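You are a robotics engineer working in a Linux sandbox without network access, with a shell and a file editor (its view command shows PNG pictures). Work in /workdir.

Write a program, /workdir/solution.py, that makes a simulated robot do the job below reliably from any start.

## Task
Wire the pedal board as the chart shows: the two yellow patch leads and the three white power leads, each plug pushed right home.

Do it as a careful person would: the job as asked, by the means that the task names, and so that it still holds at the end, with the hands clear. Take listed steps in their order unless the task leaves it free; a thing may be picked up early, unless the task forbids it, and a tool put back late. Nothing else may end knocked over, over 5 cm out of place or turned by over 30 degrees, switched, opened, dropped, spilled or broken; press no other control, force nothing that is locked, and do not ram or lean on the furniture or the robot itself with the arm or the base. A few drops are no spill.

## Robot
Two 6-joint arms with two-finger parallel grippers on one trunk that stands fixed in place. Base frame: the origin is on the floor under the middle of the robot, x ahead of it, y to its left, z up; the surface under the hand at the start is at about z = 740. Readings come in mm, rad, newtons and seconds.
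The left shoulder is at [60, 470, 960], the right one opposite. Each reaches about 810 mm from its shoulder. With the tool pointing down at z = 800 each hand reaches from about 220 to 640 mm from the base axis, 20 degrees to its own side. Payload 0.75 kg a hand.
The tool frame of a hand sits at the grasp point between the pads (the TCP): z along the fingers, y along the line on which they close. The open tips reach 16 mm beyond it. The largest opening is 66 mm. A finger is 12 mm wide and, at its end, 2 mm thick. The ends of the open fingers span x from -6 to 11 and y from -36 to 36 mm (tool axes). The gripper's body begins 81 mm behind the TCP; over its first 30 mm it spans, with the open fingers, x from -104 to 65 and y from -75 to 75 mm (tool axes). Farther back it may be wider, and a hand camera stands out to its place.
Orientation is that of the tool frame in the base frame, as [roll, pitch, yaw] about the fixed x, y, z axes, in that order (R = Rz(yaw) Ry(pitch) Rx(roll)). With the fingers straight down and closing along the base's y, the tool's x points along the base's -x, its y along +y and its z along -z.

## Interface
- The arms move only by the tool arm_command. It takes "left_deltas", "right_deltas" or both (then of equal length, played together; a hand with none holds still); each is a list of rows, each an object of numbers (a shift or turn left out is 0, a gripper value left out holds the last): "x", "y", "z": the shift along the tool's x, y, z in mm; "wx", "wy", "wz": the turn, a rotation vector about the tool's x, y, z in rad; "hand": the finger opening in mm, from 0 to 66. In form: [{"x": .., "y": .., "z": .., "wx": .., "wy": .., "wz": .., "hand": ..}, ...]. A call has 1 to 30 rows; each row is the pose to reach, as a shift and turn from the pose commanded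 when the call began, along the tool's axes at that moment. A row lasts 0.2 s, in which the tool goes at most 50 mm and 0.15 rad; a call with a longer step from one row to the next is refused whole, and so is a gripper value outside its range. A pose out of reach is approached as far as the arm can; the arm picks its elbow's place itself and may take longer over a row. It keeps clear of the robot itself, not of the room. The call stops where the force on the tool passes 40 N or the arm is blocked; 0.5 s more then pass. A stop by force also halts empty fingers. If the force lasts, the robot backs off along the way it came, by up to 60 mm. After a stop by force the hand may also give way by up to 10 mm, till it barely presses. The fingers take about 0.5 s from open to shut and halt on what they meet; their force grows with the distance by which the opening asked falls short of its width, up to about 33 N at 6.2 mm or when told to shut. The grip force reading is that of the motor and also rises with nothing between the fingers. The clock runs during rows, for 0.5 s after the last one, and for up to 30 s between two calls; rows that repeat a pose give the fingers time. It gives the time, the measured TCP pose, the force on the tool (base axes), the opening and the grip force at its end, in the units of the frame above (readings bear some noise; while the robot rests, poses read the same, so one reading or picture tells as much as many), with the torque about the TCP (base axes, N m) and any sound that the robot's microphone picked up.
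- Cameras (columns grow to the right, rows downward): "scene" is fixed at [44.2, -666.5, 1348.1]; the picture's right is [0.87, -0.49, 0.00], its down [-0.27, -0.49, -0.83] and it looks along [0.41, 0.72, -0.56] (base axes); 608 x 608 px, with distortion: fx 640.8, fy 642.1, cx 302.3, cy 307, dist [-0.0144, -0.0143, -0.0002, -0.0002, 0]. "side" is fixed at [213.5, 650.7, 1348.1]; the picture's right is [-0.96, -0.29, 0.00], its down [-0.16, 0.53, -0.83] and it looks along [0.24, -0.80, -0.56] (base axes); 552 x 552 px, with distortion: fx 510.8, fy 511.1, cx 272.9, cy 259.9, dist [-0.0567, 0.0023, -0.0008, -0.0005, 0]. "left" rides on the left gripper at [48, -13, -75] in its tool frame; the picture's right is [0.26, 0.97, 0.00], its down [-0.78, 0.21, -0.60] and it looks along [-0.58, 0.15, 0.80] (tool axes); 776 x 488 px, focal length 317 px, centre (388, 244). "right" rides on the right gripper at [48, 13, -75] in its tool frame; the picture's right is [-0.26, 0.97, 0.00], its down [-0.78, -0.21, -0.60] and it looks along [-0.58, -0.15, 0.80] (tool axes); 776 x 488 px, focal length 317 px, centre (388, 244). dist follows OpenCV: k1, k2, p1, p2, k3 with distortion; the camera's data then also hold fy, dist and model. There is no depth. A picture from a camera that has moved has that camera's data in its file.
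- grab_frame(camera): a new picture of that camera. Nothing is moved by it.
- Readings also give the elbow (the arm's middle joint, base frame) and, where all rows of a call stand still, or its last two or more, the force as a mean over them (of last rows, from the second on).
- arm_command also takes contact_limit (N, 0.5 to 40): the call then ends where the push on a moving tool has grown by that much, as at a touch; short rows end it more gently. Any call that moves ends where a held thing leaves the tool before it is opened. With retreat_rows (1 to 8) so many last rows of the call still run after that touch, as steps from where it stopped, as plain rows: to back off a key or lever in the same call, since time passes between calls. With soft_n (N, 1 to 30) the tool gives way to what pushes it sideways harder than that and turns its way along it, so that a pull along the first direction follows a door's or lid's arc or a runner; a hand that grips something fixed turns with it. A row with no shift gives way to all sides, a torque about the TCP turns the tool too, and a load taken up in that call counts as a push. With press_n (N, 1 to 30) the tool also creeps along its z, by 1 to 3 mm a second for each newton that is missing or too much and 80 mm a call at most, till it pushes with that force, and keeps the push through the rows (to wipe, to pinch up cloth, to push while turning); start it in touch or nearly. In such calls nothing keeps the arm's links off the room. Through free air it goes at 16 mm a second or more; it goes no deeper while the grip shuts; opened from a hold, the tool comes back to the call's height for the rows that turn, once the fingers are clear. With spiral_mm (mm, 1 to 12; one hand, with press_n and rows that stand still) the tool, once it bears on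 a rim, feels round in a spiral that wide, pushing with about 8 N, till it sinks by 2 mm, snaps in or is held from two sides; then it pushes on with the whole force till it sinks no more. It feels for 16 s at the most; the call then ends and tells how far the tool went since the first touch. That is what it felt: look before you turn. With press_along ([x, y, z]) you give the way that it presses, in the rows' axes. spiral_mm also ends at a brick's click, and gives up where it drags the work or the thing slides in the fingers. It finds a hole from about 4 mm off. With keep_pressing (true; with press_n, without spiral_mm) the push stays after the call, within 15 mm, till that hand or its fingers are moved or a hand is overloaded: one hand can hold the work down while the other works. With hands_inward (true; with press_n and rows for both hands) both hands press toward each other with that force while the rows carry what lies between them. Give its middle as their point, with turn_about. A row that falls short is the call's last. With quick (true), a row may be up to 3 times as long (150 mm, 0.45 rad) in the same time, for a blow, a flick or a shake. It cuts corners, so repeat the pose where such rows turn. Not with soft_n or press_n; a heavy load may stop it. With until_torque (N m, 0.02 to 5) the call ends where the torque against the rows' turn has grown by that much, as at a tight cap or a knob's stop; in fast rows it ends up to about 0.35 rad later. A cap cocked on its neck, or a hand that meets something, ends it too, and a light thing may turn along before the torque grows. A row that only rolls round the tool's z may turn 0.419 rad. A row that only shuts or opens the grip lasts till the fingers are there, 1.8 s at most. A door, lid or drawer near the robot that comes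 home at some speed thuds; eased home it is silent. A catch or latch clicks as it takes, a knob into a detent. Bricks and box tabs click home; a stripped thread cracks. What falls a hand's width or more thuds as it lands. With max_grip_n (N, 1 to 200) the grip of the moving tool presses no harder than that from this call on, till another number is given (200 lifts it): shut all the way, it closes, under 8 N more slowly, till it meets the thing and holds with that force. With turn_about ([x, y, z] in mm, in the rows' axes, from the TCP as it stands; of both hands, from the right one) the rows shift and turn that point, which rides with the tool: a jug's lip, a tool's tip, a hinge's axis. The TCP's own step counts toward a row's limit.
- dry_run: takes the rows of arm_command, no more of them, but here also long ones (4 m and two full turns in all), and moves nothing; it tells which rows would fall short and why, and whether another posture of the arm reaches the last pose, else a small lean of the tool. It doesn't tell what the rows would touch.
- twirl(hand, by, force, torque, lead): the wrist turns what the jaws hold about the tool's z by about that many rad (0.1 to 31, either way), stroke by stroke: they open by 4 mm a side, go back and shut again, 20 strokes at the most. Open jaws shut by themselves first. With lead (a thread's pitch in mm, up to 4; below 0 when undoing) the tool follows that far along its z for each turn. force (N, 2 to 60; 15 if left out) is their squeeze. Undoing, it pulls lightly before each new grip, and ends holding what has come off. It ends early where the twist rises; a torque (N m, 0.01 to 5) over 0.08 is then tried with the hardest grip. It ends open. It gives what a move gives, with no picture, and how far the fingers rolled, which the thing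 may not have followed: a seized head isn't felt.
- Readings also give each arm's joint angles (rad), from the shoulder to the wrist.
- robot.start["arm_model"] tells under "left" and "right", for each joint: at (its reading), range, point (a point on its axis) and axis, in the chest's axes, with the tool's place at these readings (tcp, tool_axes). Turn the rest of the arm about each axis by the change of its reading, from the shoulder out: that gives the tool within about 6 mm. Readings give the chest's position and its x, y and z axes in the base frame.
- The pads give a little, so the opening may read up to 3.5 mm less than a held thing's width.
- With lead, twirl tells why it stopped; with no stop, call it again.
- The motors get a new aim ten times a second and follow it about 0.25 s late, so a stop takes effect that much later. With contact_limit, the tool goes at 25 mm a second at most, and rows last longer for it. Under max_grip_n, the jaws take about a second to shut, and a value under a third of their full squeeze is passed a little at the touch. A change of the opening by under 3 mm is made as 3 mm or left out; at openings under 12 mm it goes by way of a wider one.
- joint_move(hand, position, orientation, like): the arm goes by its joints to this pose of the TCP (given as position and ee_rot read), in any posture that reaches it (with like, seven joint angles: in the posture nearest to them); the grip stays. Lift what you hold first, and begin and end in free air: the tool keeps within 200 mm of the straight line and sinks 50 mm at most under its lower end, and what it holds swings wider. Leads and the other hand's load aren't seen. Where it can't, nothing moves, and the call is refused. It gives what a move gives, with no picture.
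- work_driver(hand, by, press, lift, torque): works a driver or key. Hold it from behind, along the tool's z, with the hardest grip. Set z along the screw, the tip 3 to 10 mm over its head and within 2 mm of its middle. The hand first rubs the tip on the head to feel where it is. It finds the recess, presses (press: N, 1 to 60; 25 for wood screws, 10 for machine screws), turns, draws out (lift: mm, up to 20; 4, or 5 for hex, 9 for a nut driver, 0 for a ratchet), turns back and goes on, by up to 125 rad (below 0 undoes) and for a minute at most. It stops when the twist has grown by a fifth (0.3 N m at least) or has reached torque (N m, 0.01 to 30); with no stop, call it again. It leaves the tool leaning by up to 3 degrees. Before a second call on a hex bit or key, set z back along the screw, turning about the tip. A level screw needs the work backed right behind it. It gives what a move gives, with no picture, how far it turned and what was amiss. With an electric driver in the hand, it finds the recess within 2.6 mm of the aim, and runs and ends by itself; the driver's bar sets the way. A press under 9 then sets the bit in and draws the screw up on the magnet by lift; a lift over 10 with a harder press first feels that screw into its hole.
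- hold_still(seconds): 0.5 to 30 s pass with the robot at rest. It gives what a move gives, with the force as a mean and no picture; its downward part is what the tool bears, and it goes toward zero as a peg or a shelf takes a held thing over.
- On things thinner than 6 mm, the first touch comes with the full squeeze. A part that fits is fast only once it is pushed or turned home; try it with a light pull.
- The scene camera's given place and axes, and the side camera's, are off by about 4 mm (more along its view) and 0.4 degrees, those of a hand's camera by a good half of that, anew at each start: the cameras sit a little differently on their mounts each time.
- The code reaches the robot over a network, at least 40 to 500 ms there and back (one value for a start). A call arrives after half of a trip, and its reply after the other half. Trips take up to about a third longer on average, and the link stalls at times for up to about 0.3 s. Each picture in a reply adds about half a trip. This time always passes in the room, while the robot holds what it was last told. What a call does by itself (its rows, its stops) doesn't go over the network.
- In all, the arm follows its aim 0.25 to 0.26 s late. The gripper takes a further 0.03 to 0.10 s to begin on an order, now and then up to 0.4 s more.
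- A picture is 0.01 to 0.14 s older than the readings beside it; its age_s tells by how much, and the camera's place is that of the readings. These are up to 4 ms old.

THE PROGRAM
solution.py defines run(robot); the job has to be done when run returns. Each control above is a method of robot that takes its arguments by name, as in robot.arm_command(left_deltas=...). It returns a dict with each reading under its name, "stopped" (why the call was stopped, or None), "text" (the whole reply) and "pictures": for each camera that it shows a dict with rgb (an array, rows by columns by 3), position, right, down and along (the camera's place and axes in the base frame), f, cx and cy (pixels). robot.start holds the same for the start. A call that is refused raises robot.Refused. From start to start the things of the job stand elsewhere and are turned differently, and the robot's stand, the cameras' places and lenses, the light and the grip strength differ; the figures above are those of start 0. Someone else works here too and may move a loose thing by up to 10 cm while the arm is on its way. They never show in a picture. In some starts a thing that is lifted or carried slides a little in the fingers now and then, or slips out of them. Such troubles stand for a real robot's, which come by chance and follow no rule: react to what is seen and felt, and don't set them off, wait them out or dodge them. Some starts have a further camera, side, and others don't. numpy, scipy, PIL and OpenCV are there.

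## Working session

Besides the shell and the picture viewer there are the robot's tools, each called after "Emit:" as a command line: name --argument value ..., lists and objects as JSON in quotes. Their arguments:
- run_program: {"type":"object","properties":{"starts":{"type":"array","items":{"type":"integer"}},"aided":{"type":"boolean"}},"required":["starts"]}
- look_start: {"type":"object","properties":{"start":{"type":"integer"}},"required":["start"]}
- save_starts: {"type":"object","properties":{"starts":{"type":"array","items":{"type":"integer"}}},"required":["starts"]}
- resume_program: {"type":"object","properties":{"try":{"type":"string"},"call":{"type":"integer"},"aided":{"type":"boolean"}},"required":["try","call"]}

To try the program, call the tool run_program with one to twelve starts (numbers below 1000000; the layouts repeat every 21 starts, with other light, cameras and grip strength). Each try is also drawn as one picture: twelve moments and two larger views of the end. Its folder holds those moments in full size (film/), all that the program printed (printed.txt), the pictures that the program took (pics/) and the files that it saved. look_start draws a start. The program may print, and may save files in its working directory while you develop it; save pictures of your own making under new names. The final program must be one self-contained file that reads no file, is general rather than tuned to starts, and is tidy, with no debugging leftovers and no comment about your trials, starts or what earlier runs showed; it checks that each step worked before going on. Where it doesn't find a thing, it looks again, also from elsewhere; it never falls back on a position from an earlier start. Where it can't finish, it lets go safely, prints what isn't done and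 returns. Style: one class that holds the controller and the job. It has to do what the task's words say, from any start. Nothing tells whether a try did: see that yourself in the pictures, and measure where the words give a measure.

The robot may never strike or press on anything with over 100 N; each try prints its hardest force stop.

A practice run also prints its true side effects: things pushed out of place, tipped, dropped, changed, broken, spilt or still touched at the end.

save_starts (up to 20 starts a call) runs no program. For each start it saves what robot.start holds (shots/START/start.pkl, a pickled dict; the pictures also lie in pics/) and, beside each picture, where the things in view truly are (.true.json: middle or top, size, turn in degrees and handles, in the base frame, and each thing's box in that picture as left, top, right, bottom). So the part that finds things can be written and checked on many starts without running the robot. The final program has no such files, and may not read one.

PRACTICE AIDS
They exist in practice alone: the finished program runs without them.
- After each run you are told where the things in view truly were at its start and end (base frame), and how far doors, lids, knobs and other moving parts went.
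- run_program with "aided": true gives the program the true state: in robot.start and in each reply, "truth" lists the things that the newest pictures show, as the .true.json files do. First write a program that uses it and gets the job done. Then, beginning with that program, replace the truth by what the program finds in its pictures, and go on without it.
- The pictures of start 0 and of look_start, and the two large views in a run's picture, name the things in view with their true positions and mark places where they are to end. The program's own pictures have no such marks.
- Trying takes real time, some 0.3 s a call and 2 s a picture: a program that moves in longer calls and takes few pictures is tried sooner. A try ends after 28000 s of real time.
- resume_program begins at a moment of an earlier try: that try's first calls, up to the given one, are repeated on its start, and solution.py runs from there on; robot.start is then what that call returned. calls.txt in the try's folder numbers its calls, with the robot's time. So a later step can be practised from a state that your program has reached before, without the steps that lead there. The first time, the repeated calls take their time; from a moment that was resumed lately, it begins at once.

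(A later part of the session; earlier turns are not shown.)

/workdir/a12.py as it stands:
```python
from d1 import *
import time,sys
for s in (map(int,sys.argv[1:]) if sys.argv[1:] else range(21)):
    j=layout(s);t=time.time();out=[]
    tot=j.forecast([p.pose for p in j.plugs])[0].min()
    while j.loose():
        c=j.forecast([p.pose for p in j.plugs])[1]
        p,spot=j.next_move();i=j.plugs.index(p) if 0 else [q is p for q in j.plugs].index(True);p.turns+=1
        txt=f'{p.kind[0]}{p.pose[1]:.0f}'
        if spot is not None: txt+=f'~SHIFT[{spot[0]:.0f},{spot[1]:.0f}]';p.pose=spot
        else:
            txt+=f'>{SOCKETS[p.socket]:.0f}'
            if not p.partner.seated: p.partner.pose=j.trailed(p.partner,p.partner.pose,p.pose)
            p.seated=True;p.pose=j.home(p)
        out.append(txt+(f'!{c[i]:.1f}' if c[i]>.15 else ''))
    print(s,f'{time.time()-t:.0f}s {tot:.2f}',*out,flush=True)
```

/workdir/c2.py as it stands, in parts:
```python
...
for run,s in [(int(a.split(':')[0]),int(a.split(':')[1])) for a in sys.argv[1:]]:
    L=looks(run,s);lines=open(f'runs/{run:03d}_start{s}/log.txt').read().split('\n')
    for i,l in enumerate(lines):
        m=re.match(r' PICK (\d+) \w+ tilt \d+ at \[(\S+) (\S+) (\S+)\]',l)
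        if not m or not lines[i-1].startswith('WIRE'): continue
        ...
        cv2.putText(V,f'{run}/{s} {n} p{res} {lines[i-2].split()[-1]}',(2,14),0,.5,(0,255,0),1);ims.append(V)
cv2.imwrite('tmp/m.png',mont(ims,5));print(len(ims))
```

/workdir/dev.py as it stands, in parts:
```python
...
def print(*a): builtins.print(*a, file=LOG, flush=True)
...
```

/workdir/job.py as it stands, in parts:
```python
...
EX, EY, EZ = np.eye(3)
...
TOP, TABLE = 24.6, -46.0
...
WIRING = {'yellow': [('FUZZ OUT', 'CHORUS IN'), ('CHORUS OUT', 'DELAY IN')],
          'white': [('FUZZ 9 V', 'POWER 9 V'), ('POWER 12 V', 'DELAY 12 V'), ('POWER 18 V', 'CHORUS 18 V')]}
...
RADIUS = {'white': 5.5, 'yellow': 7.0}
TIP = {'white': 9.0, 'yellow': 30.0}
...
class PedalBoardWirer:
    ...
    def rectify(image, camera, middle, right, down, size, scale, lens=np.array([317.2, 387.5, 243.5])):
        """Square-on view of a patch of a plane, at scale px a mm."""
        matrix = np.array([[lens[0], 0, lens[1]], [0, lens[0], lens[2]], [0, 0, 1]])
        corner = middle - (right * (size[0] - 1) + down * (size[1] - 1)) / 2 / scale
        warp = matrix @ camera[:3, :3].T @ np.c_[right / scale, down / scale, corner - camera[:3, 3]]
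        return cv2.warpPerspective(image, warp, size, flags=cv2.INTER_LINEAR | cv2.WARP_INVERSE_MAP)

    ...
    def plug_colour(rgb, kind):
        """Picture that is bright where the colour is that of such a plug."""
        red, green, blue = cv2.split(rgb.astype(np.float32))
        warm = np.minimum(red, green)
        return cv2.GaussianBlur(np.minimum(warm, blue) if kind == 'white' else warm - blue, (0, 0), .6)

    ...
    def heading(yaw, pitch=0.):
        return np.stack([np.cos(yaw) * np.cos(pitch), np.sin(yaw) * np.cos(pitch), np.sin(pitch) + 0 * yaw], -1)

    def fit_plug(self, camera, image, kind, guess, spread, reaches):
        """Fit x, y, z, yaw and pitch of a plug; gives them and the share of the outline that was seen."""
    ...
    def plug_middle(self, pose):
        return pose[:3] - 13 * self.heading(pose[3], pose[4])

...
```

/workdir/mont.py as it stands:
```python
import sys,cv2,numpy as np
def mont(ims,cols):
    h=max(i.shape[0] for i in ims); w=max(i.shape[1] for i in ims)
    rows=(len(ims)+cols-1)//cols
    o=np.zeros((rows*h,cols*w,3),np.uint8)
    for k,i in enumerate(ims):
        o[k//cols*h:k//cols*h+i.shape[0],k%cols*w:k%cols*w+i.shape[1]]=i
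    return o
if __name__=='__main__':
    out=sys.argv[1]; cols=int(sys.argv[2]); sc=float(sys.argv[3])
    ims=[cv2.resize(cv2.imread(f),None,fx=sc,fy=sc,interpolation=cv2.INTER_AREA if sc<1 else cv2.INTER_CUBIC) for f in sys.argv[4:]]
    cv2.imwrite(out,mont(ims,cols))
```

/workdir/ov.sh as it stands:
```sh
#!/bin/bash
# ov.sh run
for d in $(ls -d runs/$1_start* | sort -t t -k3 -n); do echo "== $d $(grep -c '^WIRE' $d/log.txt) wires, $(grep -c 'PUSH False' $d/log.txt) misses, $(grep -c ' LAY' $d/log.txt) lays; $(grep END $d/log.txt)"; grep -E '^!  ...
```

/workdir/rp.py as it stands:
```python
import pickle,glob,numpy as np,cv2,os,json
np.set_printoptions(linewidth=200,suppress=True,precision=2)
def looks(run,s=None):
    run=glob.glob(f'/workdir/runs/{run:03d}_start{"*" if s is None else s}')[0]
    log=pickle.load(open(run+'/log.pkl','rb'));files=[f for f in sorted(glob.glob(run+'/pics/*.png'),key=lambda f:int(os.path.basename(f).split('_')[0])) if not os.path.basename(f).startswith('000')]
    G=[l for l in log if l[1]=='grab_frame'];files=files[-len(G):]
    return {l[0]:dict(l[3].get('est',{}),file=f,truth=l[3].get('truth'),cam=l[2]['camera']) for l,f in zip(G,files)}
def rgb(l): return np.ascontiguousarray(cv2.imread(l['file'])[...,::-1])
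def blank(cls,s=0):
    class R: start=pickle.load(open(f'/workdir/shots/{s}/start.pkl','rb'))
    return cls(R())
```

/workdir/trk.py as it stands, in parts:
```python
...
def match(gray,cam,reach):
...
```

```bash
cd /workdir && time timeout 550 python3 a12.py 2>&1 | tail -30
```

```text
0 16s 0.57 y-125>-155 y-68>-105 w5>-65 w58>25 y96>-25 w189>105 y148>155!0.2 w242>195 w-208>65 w-247>-195!0.2
1 20s 0.90 y-120>-155 y-56>-105 w-34>-65 w24>25 y60>-25 w164~SHIFT[-148,164] y108>155 w164>105 w222>195 w-214>65 w-250>-195!0.2
2 10s 0.43 y-101>-105 y-231>-155 w-34>-65 w33>25 y137>155 y65>-25 w200>105 w252>195 w-246>65 w-282>-195!0.2
3 11s 0.46 y-137>-155 y-54>-105 w-30>-65 w39>25 w-188>65 w-226>-195 y114>-25 y161>155 w210>105 w258>195
4 10s 0.48 y-136>-155 y-67>-105 w-18>-65 w45>25 y68>-25 y124>155 w174>105 w233>195 w-197>65!0.2 w-233>-195
5 15s 0.71 y-95>-105 y-182>-155 w-52>-65 w12>25 y54>-25 y108>155 w171>105!0.2 w224>195 w-202>65 w-240>-195!0.2
6 25s 2.19 w134~SHIFT[-73,204] y-112>-155 y-57>-105 w-30>-65 w28>25 y83>-25 y138>155!0.4 w204>195 w87>105 w-187>65 w-215>-195!0.2
7 18s 1.42 w186~SHIFT[-79,256] w138~SHIFT[-74,208] y-151>-155 y-81>-105 w-48>-65 w31>25 w-216>65 w-244>-195 y43>-25 y109>155 w208>105 w260>195
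8 11s 0.46 y-129>-155 y-53>-105 w-12>-65 w49>25 w-184>65 w-218>-195 y84>-25 y140>155 w230>105 w282>195
9 18s 2.65 y14~SHIFT[-119,-26] w164>105 w215>195 w-40>25 w-91>-65 y62>155 y-29>-25!0.2 y-161>-105 y-219>-155 w-280>65 w-313>-195
10 25s 0.98 y-154>-155 y-89>-105 w-34>-65 w29>25 w-204>65 w-245>-195 y85>-25 w165>105 y132>155!0.4 w219>195
11 21s 2.63 w-208~SHIFT[-105,-278] w-159~SHIFT[-102,-229] y-58>-105 y-192>-155 y138>155 w50>25 w-56>-65 y76>-25 w189>105 w242>195 w-229>65 w-267>-195!0.2
12 4s 0.39 y-167>-155 y-64>-105 w-49>-65 w23>25 y80>-25 y132>155 w242>105 w287>195 w-221>65 w-259>-195
13 15s 0.91 w-177>65 y-128>-155!0.2 y-62>-105!0.2 w24>25 w-43>-65!0.2 w-214>-195!0.2 y97>-25 y148>155 w243>105 w292>195
14 11s 0.63 w1>25 w-57>-65 y40>-25 y100>155 w158>105 w226>195 y-114>-105 y-194>-155 w-242>65 w-272>-195
15 11s 0.49 y-117>-155 y-64>-105 w-27>-65 w24>25 y98>-25 y148>155 w179>105 w235>195 w-190>65 w-231>-195!0.2
16 19s 2.21 y21~SHIFT[-116,-19] w-24>25 w-76>-65 y-19>-25 y88>155 y-113>-105 y-187>-155 w193>105 w246>195 w-220>65 w-255>-195!0.2
17 11s 0.89 w-39>25 w-91>-65 y-129>-105!0.2 w-168>65!0.2 y-201>-155 w-207>-195 y73>-25 y128>155 w221>105 w274>195
18 21s 2.21 w-214~SHIFT[-109,-284] w-170~SHIFT[-133,-240] y-59>-155 y-0>-105!0.3 w-43>-65 w27>25 y75>-25 w108>105 y124>155!0.4 w245>195 w-240>65 w-272>-195!0.2
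19 24s 1.80 y37~SHIFT[-109,-33] y-106>-105 y-167>-155 w1>25 w-50>-65 y-33>-25!0.2 w162>105 w220>195 y86>155!0.2 w-204>65 w-243>-195
20 23s 3.30 w-215~SHIFT[-53,-285] w-167~SHIFT[-94,-237] y-75>-105 y-182>-155 w-26>-65 y124>155 y63>-25 w39>25 w187>105 w241>195 w-237>65 w-273>-195
real	5m47.026s
user	5m46.519s
sys	0m0.544s
```

```bash
cd /workdir && grep -h 'picked' runs/02[23]_start*/log.txt | awk '{print $2}' | sort -n | awk '{b=int($1+10)-10; c[b]++} END{for(k=-6;k<12;k++) if(c[k]) printf "%d:%d ",k,c[k]; print ""}'; for d in runs/02[23]_start*; do awk -v d=$d '/^WIRE|^RESEAT/{w=$0} /picked/{if($2>2.4){print d, w, "|", $0; getline; print "      next:", substr($0,1,120)}}' $d/log.txt; done | cut -c1-190
```

```text
-4:1 -3:2 -2:19 -1:117 0:124 1:6 2:3 4:3 5:1 7:1 
runs/022_start11 RESEAT 411 CHORUS OUT None |    picked 52.1 413 [-18.1 -104.9 62.7]  F [-0.8 -0.9 1.3] w 22.1 0.1
      next: ! SETBACK 413 ['advance', 'reseat', 'reseat', 'pick', 'pick']
runs/022_start13 WIRE 145 POWER 12 V 65.0 real 388 |    picked 57.3 147 [-46.9 -372.3 29.3]  F [1.6 0.8 1.8] w 19.1 0.0
      next: ! SETBACK 147 ['advance', 'wire', 'wire', 'pick', 'pick']
runs/022_start13 WIRE 152 POWER 12 V 65.0 real 408 |    picked 7.8 162 [-101.0 -164.6 -20.6]  F [-0.9 -5.0 14.0] w 8.7 24.0
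      next: ! STOP 164 stopped in row 9 (left hand): the force on the tool passed its limit at 40 N (the readings are from after the
runs/022_start6 WIRE 64 CHORUS OUT -105.0 real 250 |    picked 2.8 73 [-78.4 -49.8 -25.3]  F [-1.3 -2.2 10.6] w 12.8 30.9
      next:     look 76 right m=4 tcp [-61.0 -105.5 38.9] corr [-0.0 0.2 0.2] [-1 -0 1] board [-1.7 -88.7 4.6] -13.8
runs/023_start27 WIRE 64 CHORUS OUT -105.0 real 321 |    picked 4.0 73 [-80.2 -45.5 -24.2]  F [-0.7 2.7 10.6] w 12.7 33.1
      next:     look 76 right m=6 tcp [-58.8 -104.4 40.7] corr [0.0 0.3 0.1] [1 -1 1] board [-2.0 -88.9 5.1] -14.0
runs/023_start37 WIRE 288 DELAY 12 V -195.0 real 973 |    picked 2.8 298 [-133.4 -233.6 -25.2]  F [-0.8 1.2 7.5] w 9.3 32.9
      next:     look 301 left m=3 tcp [-39.5 -188.7 36.0] corr [-0.8 0.9 -4.0] [6 5 -1] board [9.5 123.5 -1.7] -61.6
runs/023_start40 WIRE 244 POWER 9 V 105.0 real 795 |    picked 4.7 253 [-87.5 141.8 -23.7]  F [2.3 -1.9 -0.4] w 9.6 31.4
      next:     look 256 left m=7 tcp [-43.1 112.5 34.9] corr [-0.1 -0.4 0.7] [-2 -1 -0] board [-8.7 21.4 2.7] 4.0
runs/023_start40 WIRE 289 POWER 9 V 105.0 real 954 |    picked 56.8 291 [-136.7 123.1 28.7]  F [0.7 -0.9 1.1] w 18.9 0.2
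      next: ! SETBACK 291 ['advance', 'wire', 'wire', 'pick', 'pick']
runs/023_start40 WIRE 297 POWER 9 V 105.0 real 978 |    picked 4.6 304 [-137.9 121.1 -24.2]  F [-0.1 3.4 13.9] w 9.6 31.2
      next:     look 307 left m=3 tcp [-41.9 106.5 35.2] corr [-0.5 -0.2 -0.2] [1 1 -1] board [-15.1 24.6 2.5] 8.7
runs/023_start40 WIRE 409 POWER 9 V 105.0 real 1283 |    picked 5.7 418 [-142.4 135.0 -22.7]  F [-6.7 4.8 21.2] w 9.6 30.9
      next:     look 421 left m=8 tcp [-44.6 104.1 39.4] corr [-2.1 -1.1 0.1] [2 1 -6] board [-22.8 32.6 2.8] -2.5
```

```bash
cd /workdir && ./ov.sh 023 12 | cut -c1-150; grep -B22 -m1 'SETBACK' runs/023_start13/log.txt | cut -c1-150;  grep -B22 -m1 'SETBACK' runs/023_start31/log.txt | cut -c1-150
```

```text
== runs/023_start11 12 wires, 0 misses, 2 lays; END real 1274 calls 376
INSPECT 375 y155:0.1 y-25:-0.1 y-105:-0.1 y-155:-0.2 w195:-0.0 w105:-0.1 w25:-0.1 w-65:0.3 w65:0.1 w-195:0.1
== runs/023_start13 11 wires, 0 misses, 0 lays; END real 1234 calls 353
! SETBACK 163 ['wire', 'wire', 'pick', 'pick', 'check_grip']
Setback: the fingers do not hold the plug alone
INSPECT 352 y155:-0.1 y-25:0.1 y-105:0.1 y-155:0.0 w195:-0.0 w105:-0.1 w65:0.0 w-195:-0.1 w25:0.3 w-65:0.2
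== runs/023_start17 11 wires, 0 misses, 1 lays; END real 1128 calls 334
INSPECT 333 y155:-0.1 y-25:-0.0 y-105:0.1 y-155:0.2 w195:-0.1 w105:-0.2 w25:0.1 w-65:0.0 w65:1.0 w-195:0.0
== runs/023_start24 11 wires, 0 misses, 1 lays; END real 1069 calls 318
INSPECT 317 y-105:-0.1 y-155:-0.0 y155:0.2 y-25:0.2 w25:0.1 w-65:0.0 w65:-0.2 w-195:-0.1 w195:-0.1 w105:0.0
== runs/023_start25 11 wires, 0 misses, 1 lays; END real 1024 calls 331
INSPECT 330 y-105:0.0 y-155:0.1 y155:0.3 y-25:-0.2 w25:-0.2 w-65:0.2 w65:-0.2 w-195:-0.0 w195:-0.0 w105:0.0
== runs/023_start26 11 wires, 0 misses, 1 lays; END real 1037 calls 319
INSPECT 318 y155:0.1 y-25:0.0 y-105:0.3 y-155:0.0 w25:0.0 w-65:-0.1 w195:-0.0 w105:-0.0 w65:-0.1 w-195:-0.1
== runs/023_start27 12 wires, 0 misses, 2 lays; END real 1245 calls 347
! SETBACK 76 ['advance', 'wire', 'wire', 'see_hold']
Setback: the plug sits badly in the fingers
INSPECT 346 y-105:-0.1 y-155:-0.0 y155:0.2 y-25:-0.1 w65:-0.1 w-195:-0.1 w25:0.0 w-65:-0.0 w195:-0.0 w105:-0.1
== runs/023_start30 12 wires, 0 misses, 2 lays; END real 1127 calls 355
INSPECT 354 y-105:-0.0 y-155:-0.0 y155:0.3 y-25:-0.2 w25:0.0 w-65:0.0 w65:-0.0 w-195:-0.1 w195:0.0 w105:0.0
== runs/023_start31 13 wires, 0 misses, 3 lays; END real 1164 calls 375
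! SETBACK 268 ['advance', 'wire', 'wire', 'see_hold']
Setback: the plug sits badly in the fingers
INSPECT 374 y155:0.7 y-25:0.0 y-105:0.0 y-155:0.1 w65:-0.1 w-195:-0.3 w195:0.3 w105:-0.1 w25:0.2 w-65:0.1
== runs/023_start37 11 wires, 0 misses, 1 lays; END real 1087 calls 325
INSPECT 324 y-105:-0.1 y-155:0.0 y155:0.1 y-25:0.1 w25:0.2 w-65:0.1 w195:0.1 w105:0.1 w65:-0.2 w-195:-0.0
== runs/023_start39 11 wires, 0 misses, 1 lays; END real 1301 calls 345
INSPECT 344 y-105:-0.0 y-155:0.2 y155:0.2 y-25:-0.3 w195:-0.0 w105:0.0 w25:0.0 w-65:0.2 w65:0.3 w-195:-0.0
== runs/023_start40 16 wires, 0 misses, 5 lays; END real 1424 calls 466
! SETBACK 256 ['advance', 'wire', 'wire', 'see_hold']
Setback: the plug sits badly in the fingers
RESEAT 265 FUZZ OUT 7.6866766528105
 FAST 285 True
! SETBACK 291 ['advance', 'wire', 'wire', 'pick', 'pick']
Setback: the plug is not where it was
! SETBACK 307 ['advance', 'wire', 'wire', 'see_hold']
Setback: the plug sits badly in the fingers
! SETBACK 310 ['put_down', 'lay', 'lay', 'go', 'go']
Setback: the arm did not get there
RESEAT 318 FUZZ OUT 6.29605205120286
 FAST 339 True
INSPECT 465 y-105:-0.0 y-155:0.0 y155:0.2 y-25:0.7 w25:0.2 w-65:0.0 w195:-0.0 w105:-0.1 w65:0.0 w-195:0.0
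    look 140 left m=6 tcp [-35.2 25.5 10.1] corr [0.0 -0.1 0.0] [-2 0 1] board [14.4 70.6 4.6] 105.4
     fit white [18.3 0.1 -10.5] [0.3 2.5] 0.86
      at   143 [-0.5 -0.0 0.2] [0.1 -0.0] F [-3.4 4.6 2.0] w 9.3 30.1
      F  4 144 [1.5 0.3 -0.1] [-0.2 0.1] F [-4.5 0.7 0.3] w 9.3 29.6
      F  7 145 [2.3 0.4 0.3] [-0.4 0.1] F [-7.8 1.1 1.3] w 9.3 30.2
      F 10 146 [3.9 0.4 0.8] [-0.2 0.2] F [-8.5 -1.9 -0.8] w 9.3 30.6
      F 13 147 [4.9 0.7 1.2] [-0.3 0.1] F [-13.3 -1.0 -0.6] w 9.3 30.4
      F 16 148 [5.6 0.5 1.2] [-0.2 -0.1] F [-18.8 3.2 1.2] w 9.3 30.1
      F 19 149 [6.4 0.5 0.9] [-0.1 -0.2] F [-22.3 3.0 1.9] w 9.3 30.5
      F 22 SNAP 150 [10.1 0.7 0.8] [-0.1 -0.1] F [-19.8 -0.4 -0.1] w 9.3 30.0
      F 18 SNAP 151 [10.3 0.6 0.7] [0.0 -0.1] F [-22.5 1.8 3.2] w 9.3 30.1
      F  0 SNAP 152 [10.0 0.4 0.8] [0.1 -0.2] F [-2.9 1.5 1.8] w 9.3 30.2
 PUSH True snap True n 9 max 22 roll 0 q [0.81 0.76 1.45 -0.86 0.68 1.51] 152 [10.0 0.4 0.8] [0.1 -0.2] F [-2.9 1.5 1.8] w 9.3 30.2
  loose y[-110 147 344]>155 y[-123 102 344]>-25 w[-57 292 10]>195 w[-50 244 10]>105 w[-93 -175 335]>65 w[-115 -218 335]>-195
  forecast 0.81 now 0.50
WIRE 154 POWER 12 V 65.0 real 604
 PICK 154 left tilt 40 at [-93 -175 335]
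    look 156 left m=5 tcp [-112.3 -168.5 24.8] corr [-0.6 0.2 -1.0] [3 1 -1] board [14.3 70.6 4.5] 105.6
     fit white [-94.6 -174.7 -40.2] [335.0 -0.1] 0.68
    look 158 left m=2 tcp [-111.0 -164.5 -11.2] corr [-0.0 0.0 -0.1] [0 0 -0] board [14.3 70.6 4.5] 105.5
     fit white [-94.9 -174.7 -40.5] [335.1 0.2] 0.68
   picked -0.1 163 [-107.7 -165.1 -28.5]  F [1.7 0.5 4.7] w 11.9 30.6
! SETBACK 163 ['wire', 'wire', 'pick', 'pick', 'check_grip']
      F 13 247 [5.8 0.2 -0.1] [-0.1 -0.2] F [-14.3 1.6 3.4] w 9.4 33.1
      F 16 SNAP 248 [9.5 0.2 -0.0] [-0.1 -0.1] F [-12.8 -0.2 0.3] w 9.4 32.9
      F 16 SNAP 249 [9.7 0.3 -0.1] [0.1 -0.4] F [-20.5 1.9 2.9] w 9.4 32.5
      F  0 SNAP 250 [9.8 -0.1 -0.2] [0.6 -0.0] F [-11.5 1.7 7.1] w 9.4 32.6
 PUSH True snap True n 7 max 16 roll 20 q [0.59 0.51 2.05 -1.41 0.56 1.73] 250 [9.8 -0.1 -0.2] [0.6 -0.0] F [-11.5 1.7 7.1] w 9.4 32.6
    look 254 left m=14 tcp [-99.8 119.7 139.2] corr [-0.4 -0.4 0.0] [-1 1 1] board [-28.4 82.5 3.4] -35.5
     seen w[-58 153 2]0.75/133 w[-57 398 278]0.61/126 | gaps y155:0.1 y-25:0.0 y-105:0.0 y-155:-0.0 w195:-0.1 w25:-0.5 w-65:-0.4
    look 256 left m=14 tcp [-146.3 69.8 137.2] corr [0.2 0.1 0.1] [0 -1 0] board [-28.5 82.5 3.4] -35.6
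     seen w[-58 153 2]0.77/135 w[-143 378 272]0.70/80 | gaps y155:-0.0 y-25:0.0 y-105:0.0 y-155:-0.0 w195:-0.1 w25:-0.4 w-65:-0.4
    look 258 left m=17 tcp [-210.7 159.8 141.4] corr [0.1 0.0 -0.1] [1 0 0] board [-28.5 82.5 3.4] -35.5
     seen w[-58 153 2]1.00/176 w[-26 424 59]0.75/189 | gaps y155:-0.1 y-25:0.0 y-105:0.0 y-155:-0.0 w195:-0.5 w25:-0.4 w-65:-0.4
  loose w[-66 -208 8]>65 w[-61 -258 1]>-195 w[-58 153 2]>105
  forecast 2.82 now 2.69
WIRE 258 POWER 9 V 105.0 real 801
 PICK 258 left tilt 40 at [-58 153 2]
    look 260 left m=4 tcp [-74.3 152.7 27.2] corr [-0.4 -0.0 -0.5] [2 1 -4] board [-28.5 82.5 3.3] -35.7
     fit white [-57.7 153.0 -40.6] [2.1 1.2] 0.89
    look 262 left m=0 tcp [-73.4 152.4 -6.5] corr [0.0 0.0 0.0] [0 0 0] board [-28.5 82.5 3.3] -35.7
     fit white [-57.8 152.5 -40.4] [2.1 0.6] 1.0
   picked 0.7 265 [-74.1 152.4 -27.8]  F [-0.3 0.7 1.6] w 9.8 33.2
    look 268 left m=8 tcp [-41.8 113.1 35.3] corr [-0.2 0.1 0.2] [-0 0 0] board [-28.5 82.5 3.3] -35.6
     fit white [16.4 -0.2 -8.6] [-0.1 12.7] 0.32
! SETBACK 268 ['advance', 'wire', 'wire', 'see_hold']
```

```bash
cd /workdir && cat > c3.py <<'EOF'
import sys,re,glob
from rp import *
from job import *
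from mont import mont
j=PedalBoardWirer.__new__(PedalBoardWirer)
def near(camera,rgb,kind,pose,ref):
    way = j.heading(pose[3])
    bright = np.zeros((81,121),np.uint8)
    for k in WIRING:
        view = j.rectify(j.plug_colour(rgb, k), camera, pose[:3], way, np.cross(EZ, way), (121, 81), 1.)
        bright |= cv2.morphologyEx(view, cv2.MORPH_TOPHAT, np.ones((25, 25), np.uint8)) > .35 * ref[k]
    along, aside = np.meshgrid(np.arange(-60, 61), np.arange(-40, 41))
    bright = cv2.morphologyEx(bright, cv2.MORPH_OPEN, np.ones((3, 3), np.uint8))
    other = (bright > 0) & (abs(aside) > RADIUS[kind] + 2.5) & (along > -48) & (along < TIP[kind] + 5) & (abs(aside)<25)
    return np.c_[along[other], aside[other]]
ims=[];tot=0
for run,s in [(int(a.split(':')[0]),int(a.split(':')[1])) for a in sys.argv[1:]]:
    L=looks(run,s);txt=open(f'runs/{run:03d}_start{s}/log.txt').read();lines=txt.split('\n')
    head=txt[:txt.index('  plan')]
    ref={k:np.median([float(m[2]) for m in re.finditer(k[0]+r'\[[^\]]*\]([\d.]+)/(\d+)',head) if float(m[1])>.85]) for k in WIRING}
    print(s,ref)
    for i,l in enumerate(lines):
        m=re.match(r' PICK (\d+) \w+ tilt \d+ at \[(\S+) (\S+) (\S+)\]',l)
        if not m or not lines[i-1].startswith('WIRE'): continue
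        n=int(m[1]);kind='white' if ' V ' in lines[i-1] else 'yellow'
        pose=np.array([float(m[2]),float(m[3]),TABLE+RADIUS[kind],np.radians(float(m[4])),0]);mid=j.plug_middle(pose)
        ks=[]
        for k in sorted(L,reverse=True):
            if k>n: continue
            if L[k]['tool'][2,3]<120: break
            ks.append(k)
        if not ks: continue
        k=min(ks,key=lambda k:norm(L[k]['tool'][:2,3]-mid[:2]+[35,0]));off=L[k]['tool'][:2,3]-mid[:2]
        if abs(off[1])>45 or off[0]>15 or off[0]<-90: continue
        img=rgb(L[k]);pose,sh=j.fit_plug(L[k]['camera'],j.plug_colour(img,kind),kind,pose,[2,2,.3,.05,.01],(3,2))
        pts=near(L[k]['camera'],img,kind,pose,ref);tot+=1
        res=next(x for x in lines[i:] if 'picked' in x).split()
        foot=((abs(pts[:,0]+13)<9)&(abs(pts[:,1])<RADIUS[kind]+8)).sum()
        if len(pts)<3: continue
        way=j.heading(pose[3]);V=j.rectify(img,L[k]['camera'],pose[:3],way,np.cross(EZ,way),(242,162),2.)[...,::-1].copy()
        for a,b in pts: V[2*(b+40),2*(a+60)]=(0,0,255)
        cv2.putText(V,f'{run}/{s} {n} p{res[1]} w{res[-2]} f{foot}',(2,14),0,.5,(0,255,0),1);ims.append(V)
cv2.imwrite('tmp/m.png',mont(ims,5));print(len(ims),tot)
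EOF
python3 c3.py 23:13 23:17 23:11 23:27 23:39 23:30 23:37 23:31 23:40 23:24 23:25 23:26 22:13 22:6 22:11
```

```text
13 {'yellow': np.float64(167.0), 'white': np.float64(166.0)}
17 {'yellow': np.float64(147.5), 'white': np.float64(163.0)}
11 {'yellow': np.float64(174.0), 'white': np.float64(166.0)}
27 {'yellow': np.float64(168.0), 'white': np.float64(158.0)}
39 {'yellow': np.float64(184.0), 'white': np.float64(172.5)}
30 {'yellow': np.float64(177.0), 'white': np.float64(165.5)}
37 {'yellow': np.float64(179.0), 'white': np.float64(166.0)}
31 {'yellow': np.float64(179.0), 'white': np.float64(172.0)}
40 {'yellow': np.float64(169.0), 'white': np.float64(175.0)}
24 {'yellow': np.float64(180.5), 'white': np.float64(171.0)}
25 {'yellow': np.float64(146.5), 'white': np.float64(148.0)}
26 {'yellow': np.float64(158.0), 'white': np.float64(152.0)}
13 {'yellow': np.float64(169.0), 'white': np.float64(162.0)}
6 {'yellow': np.float64(163.0), 'white': np.float64(172.0)}
11 {'yellow': np.float64(171.5), 'white': np.float64(164.5)}
36 107
```

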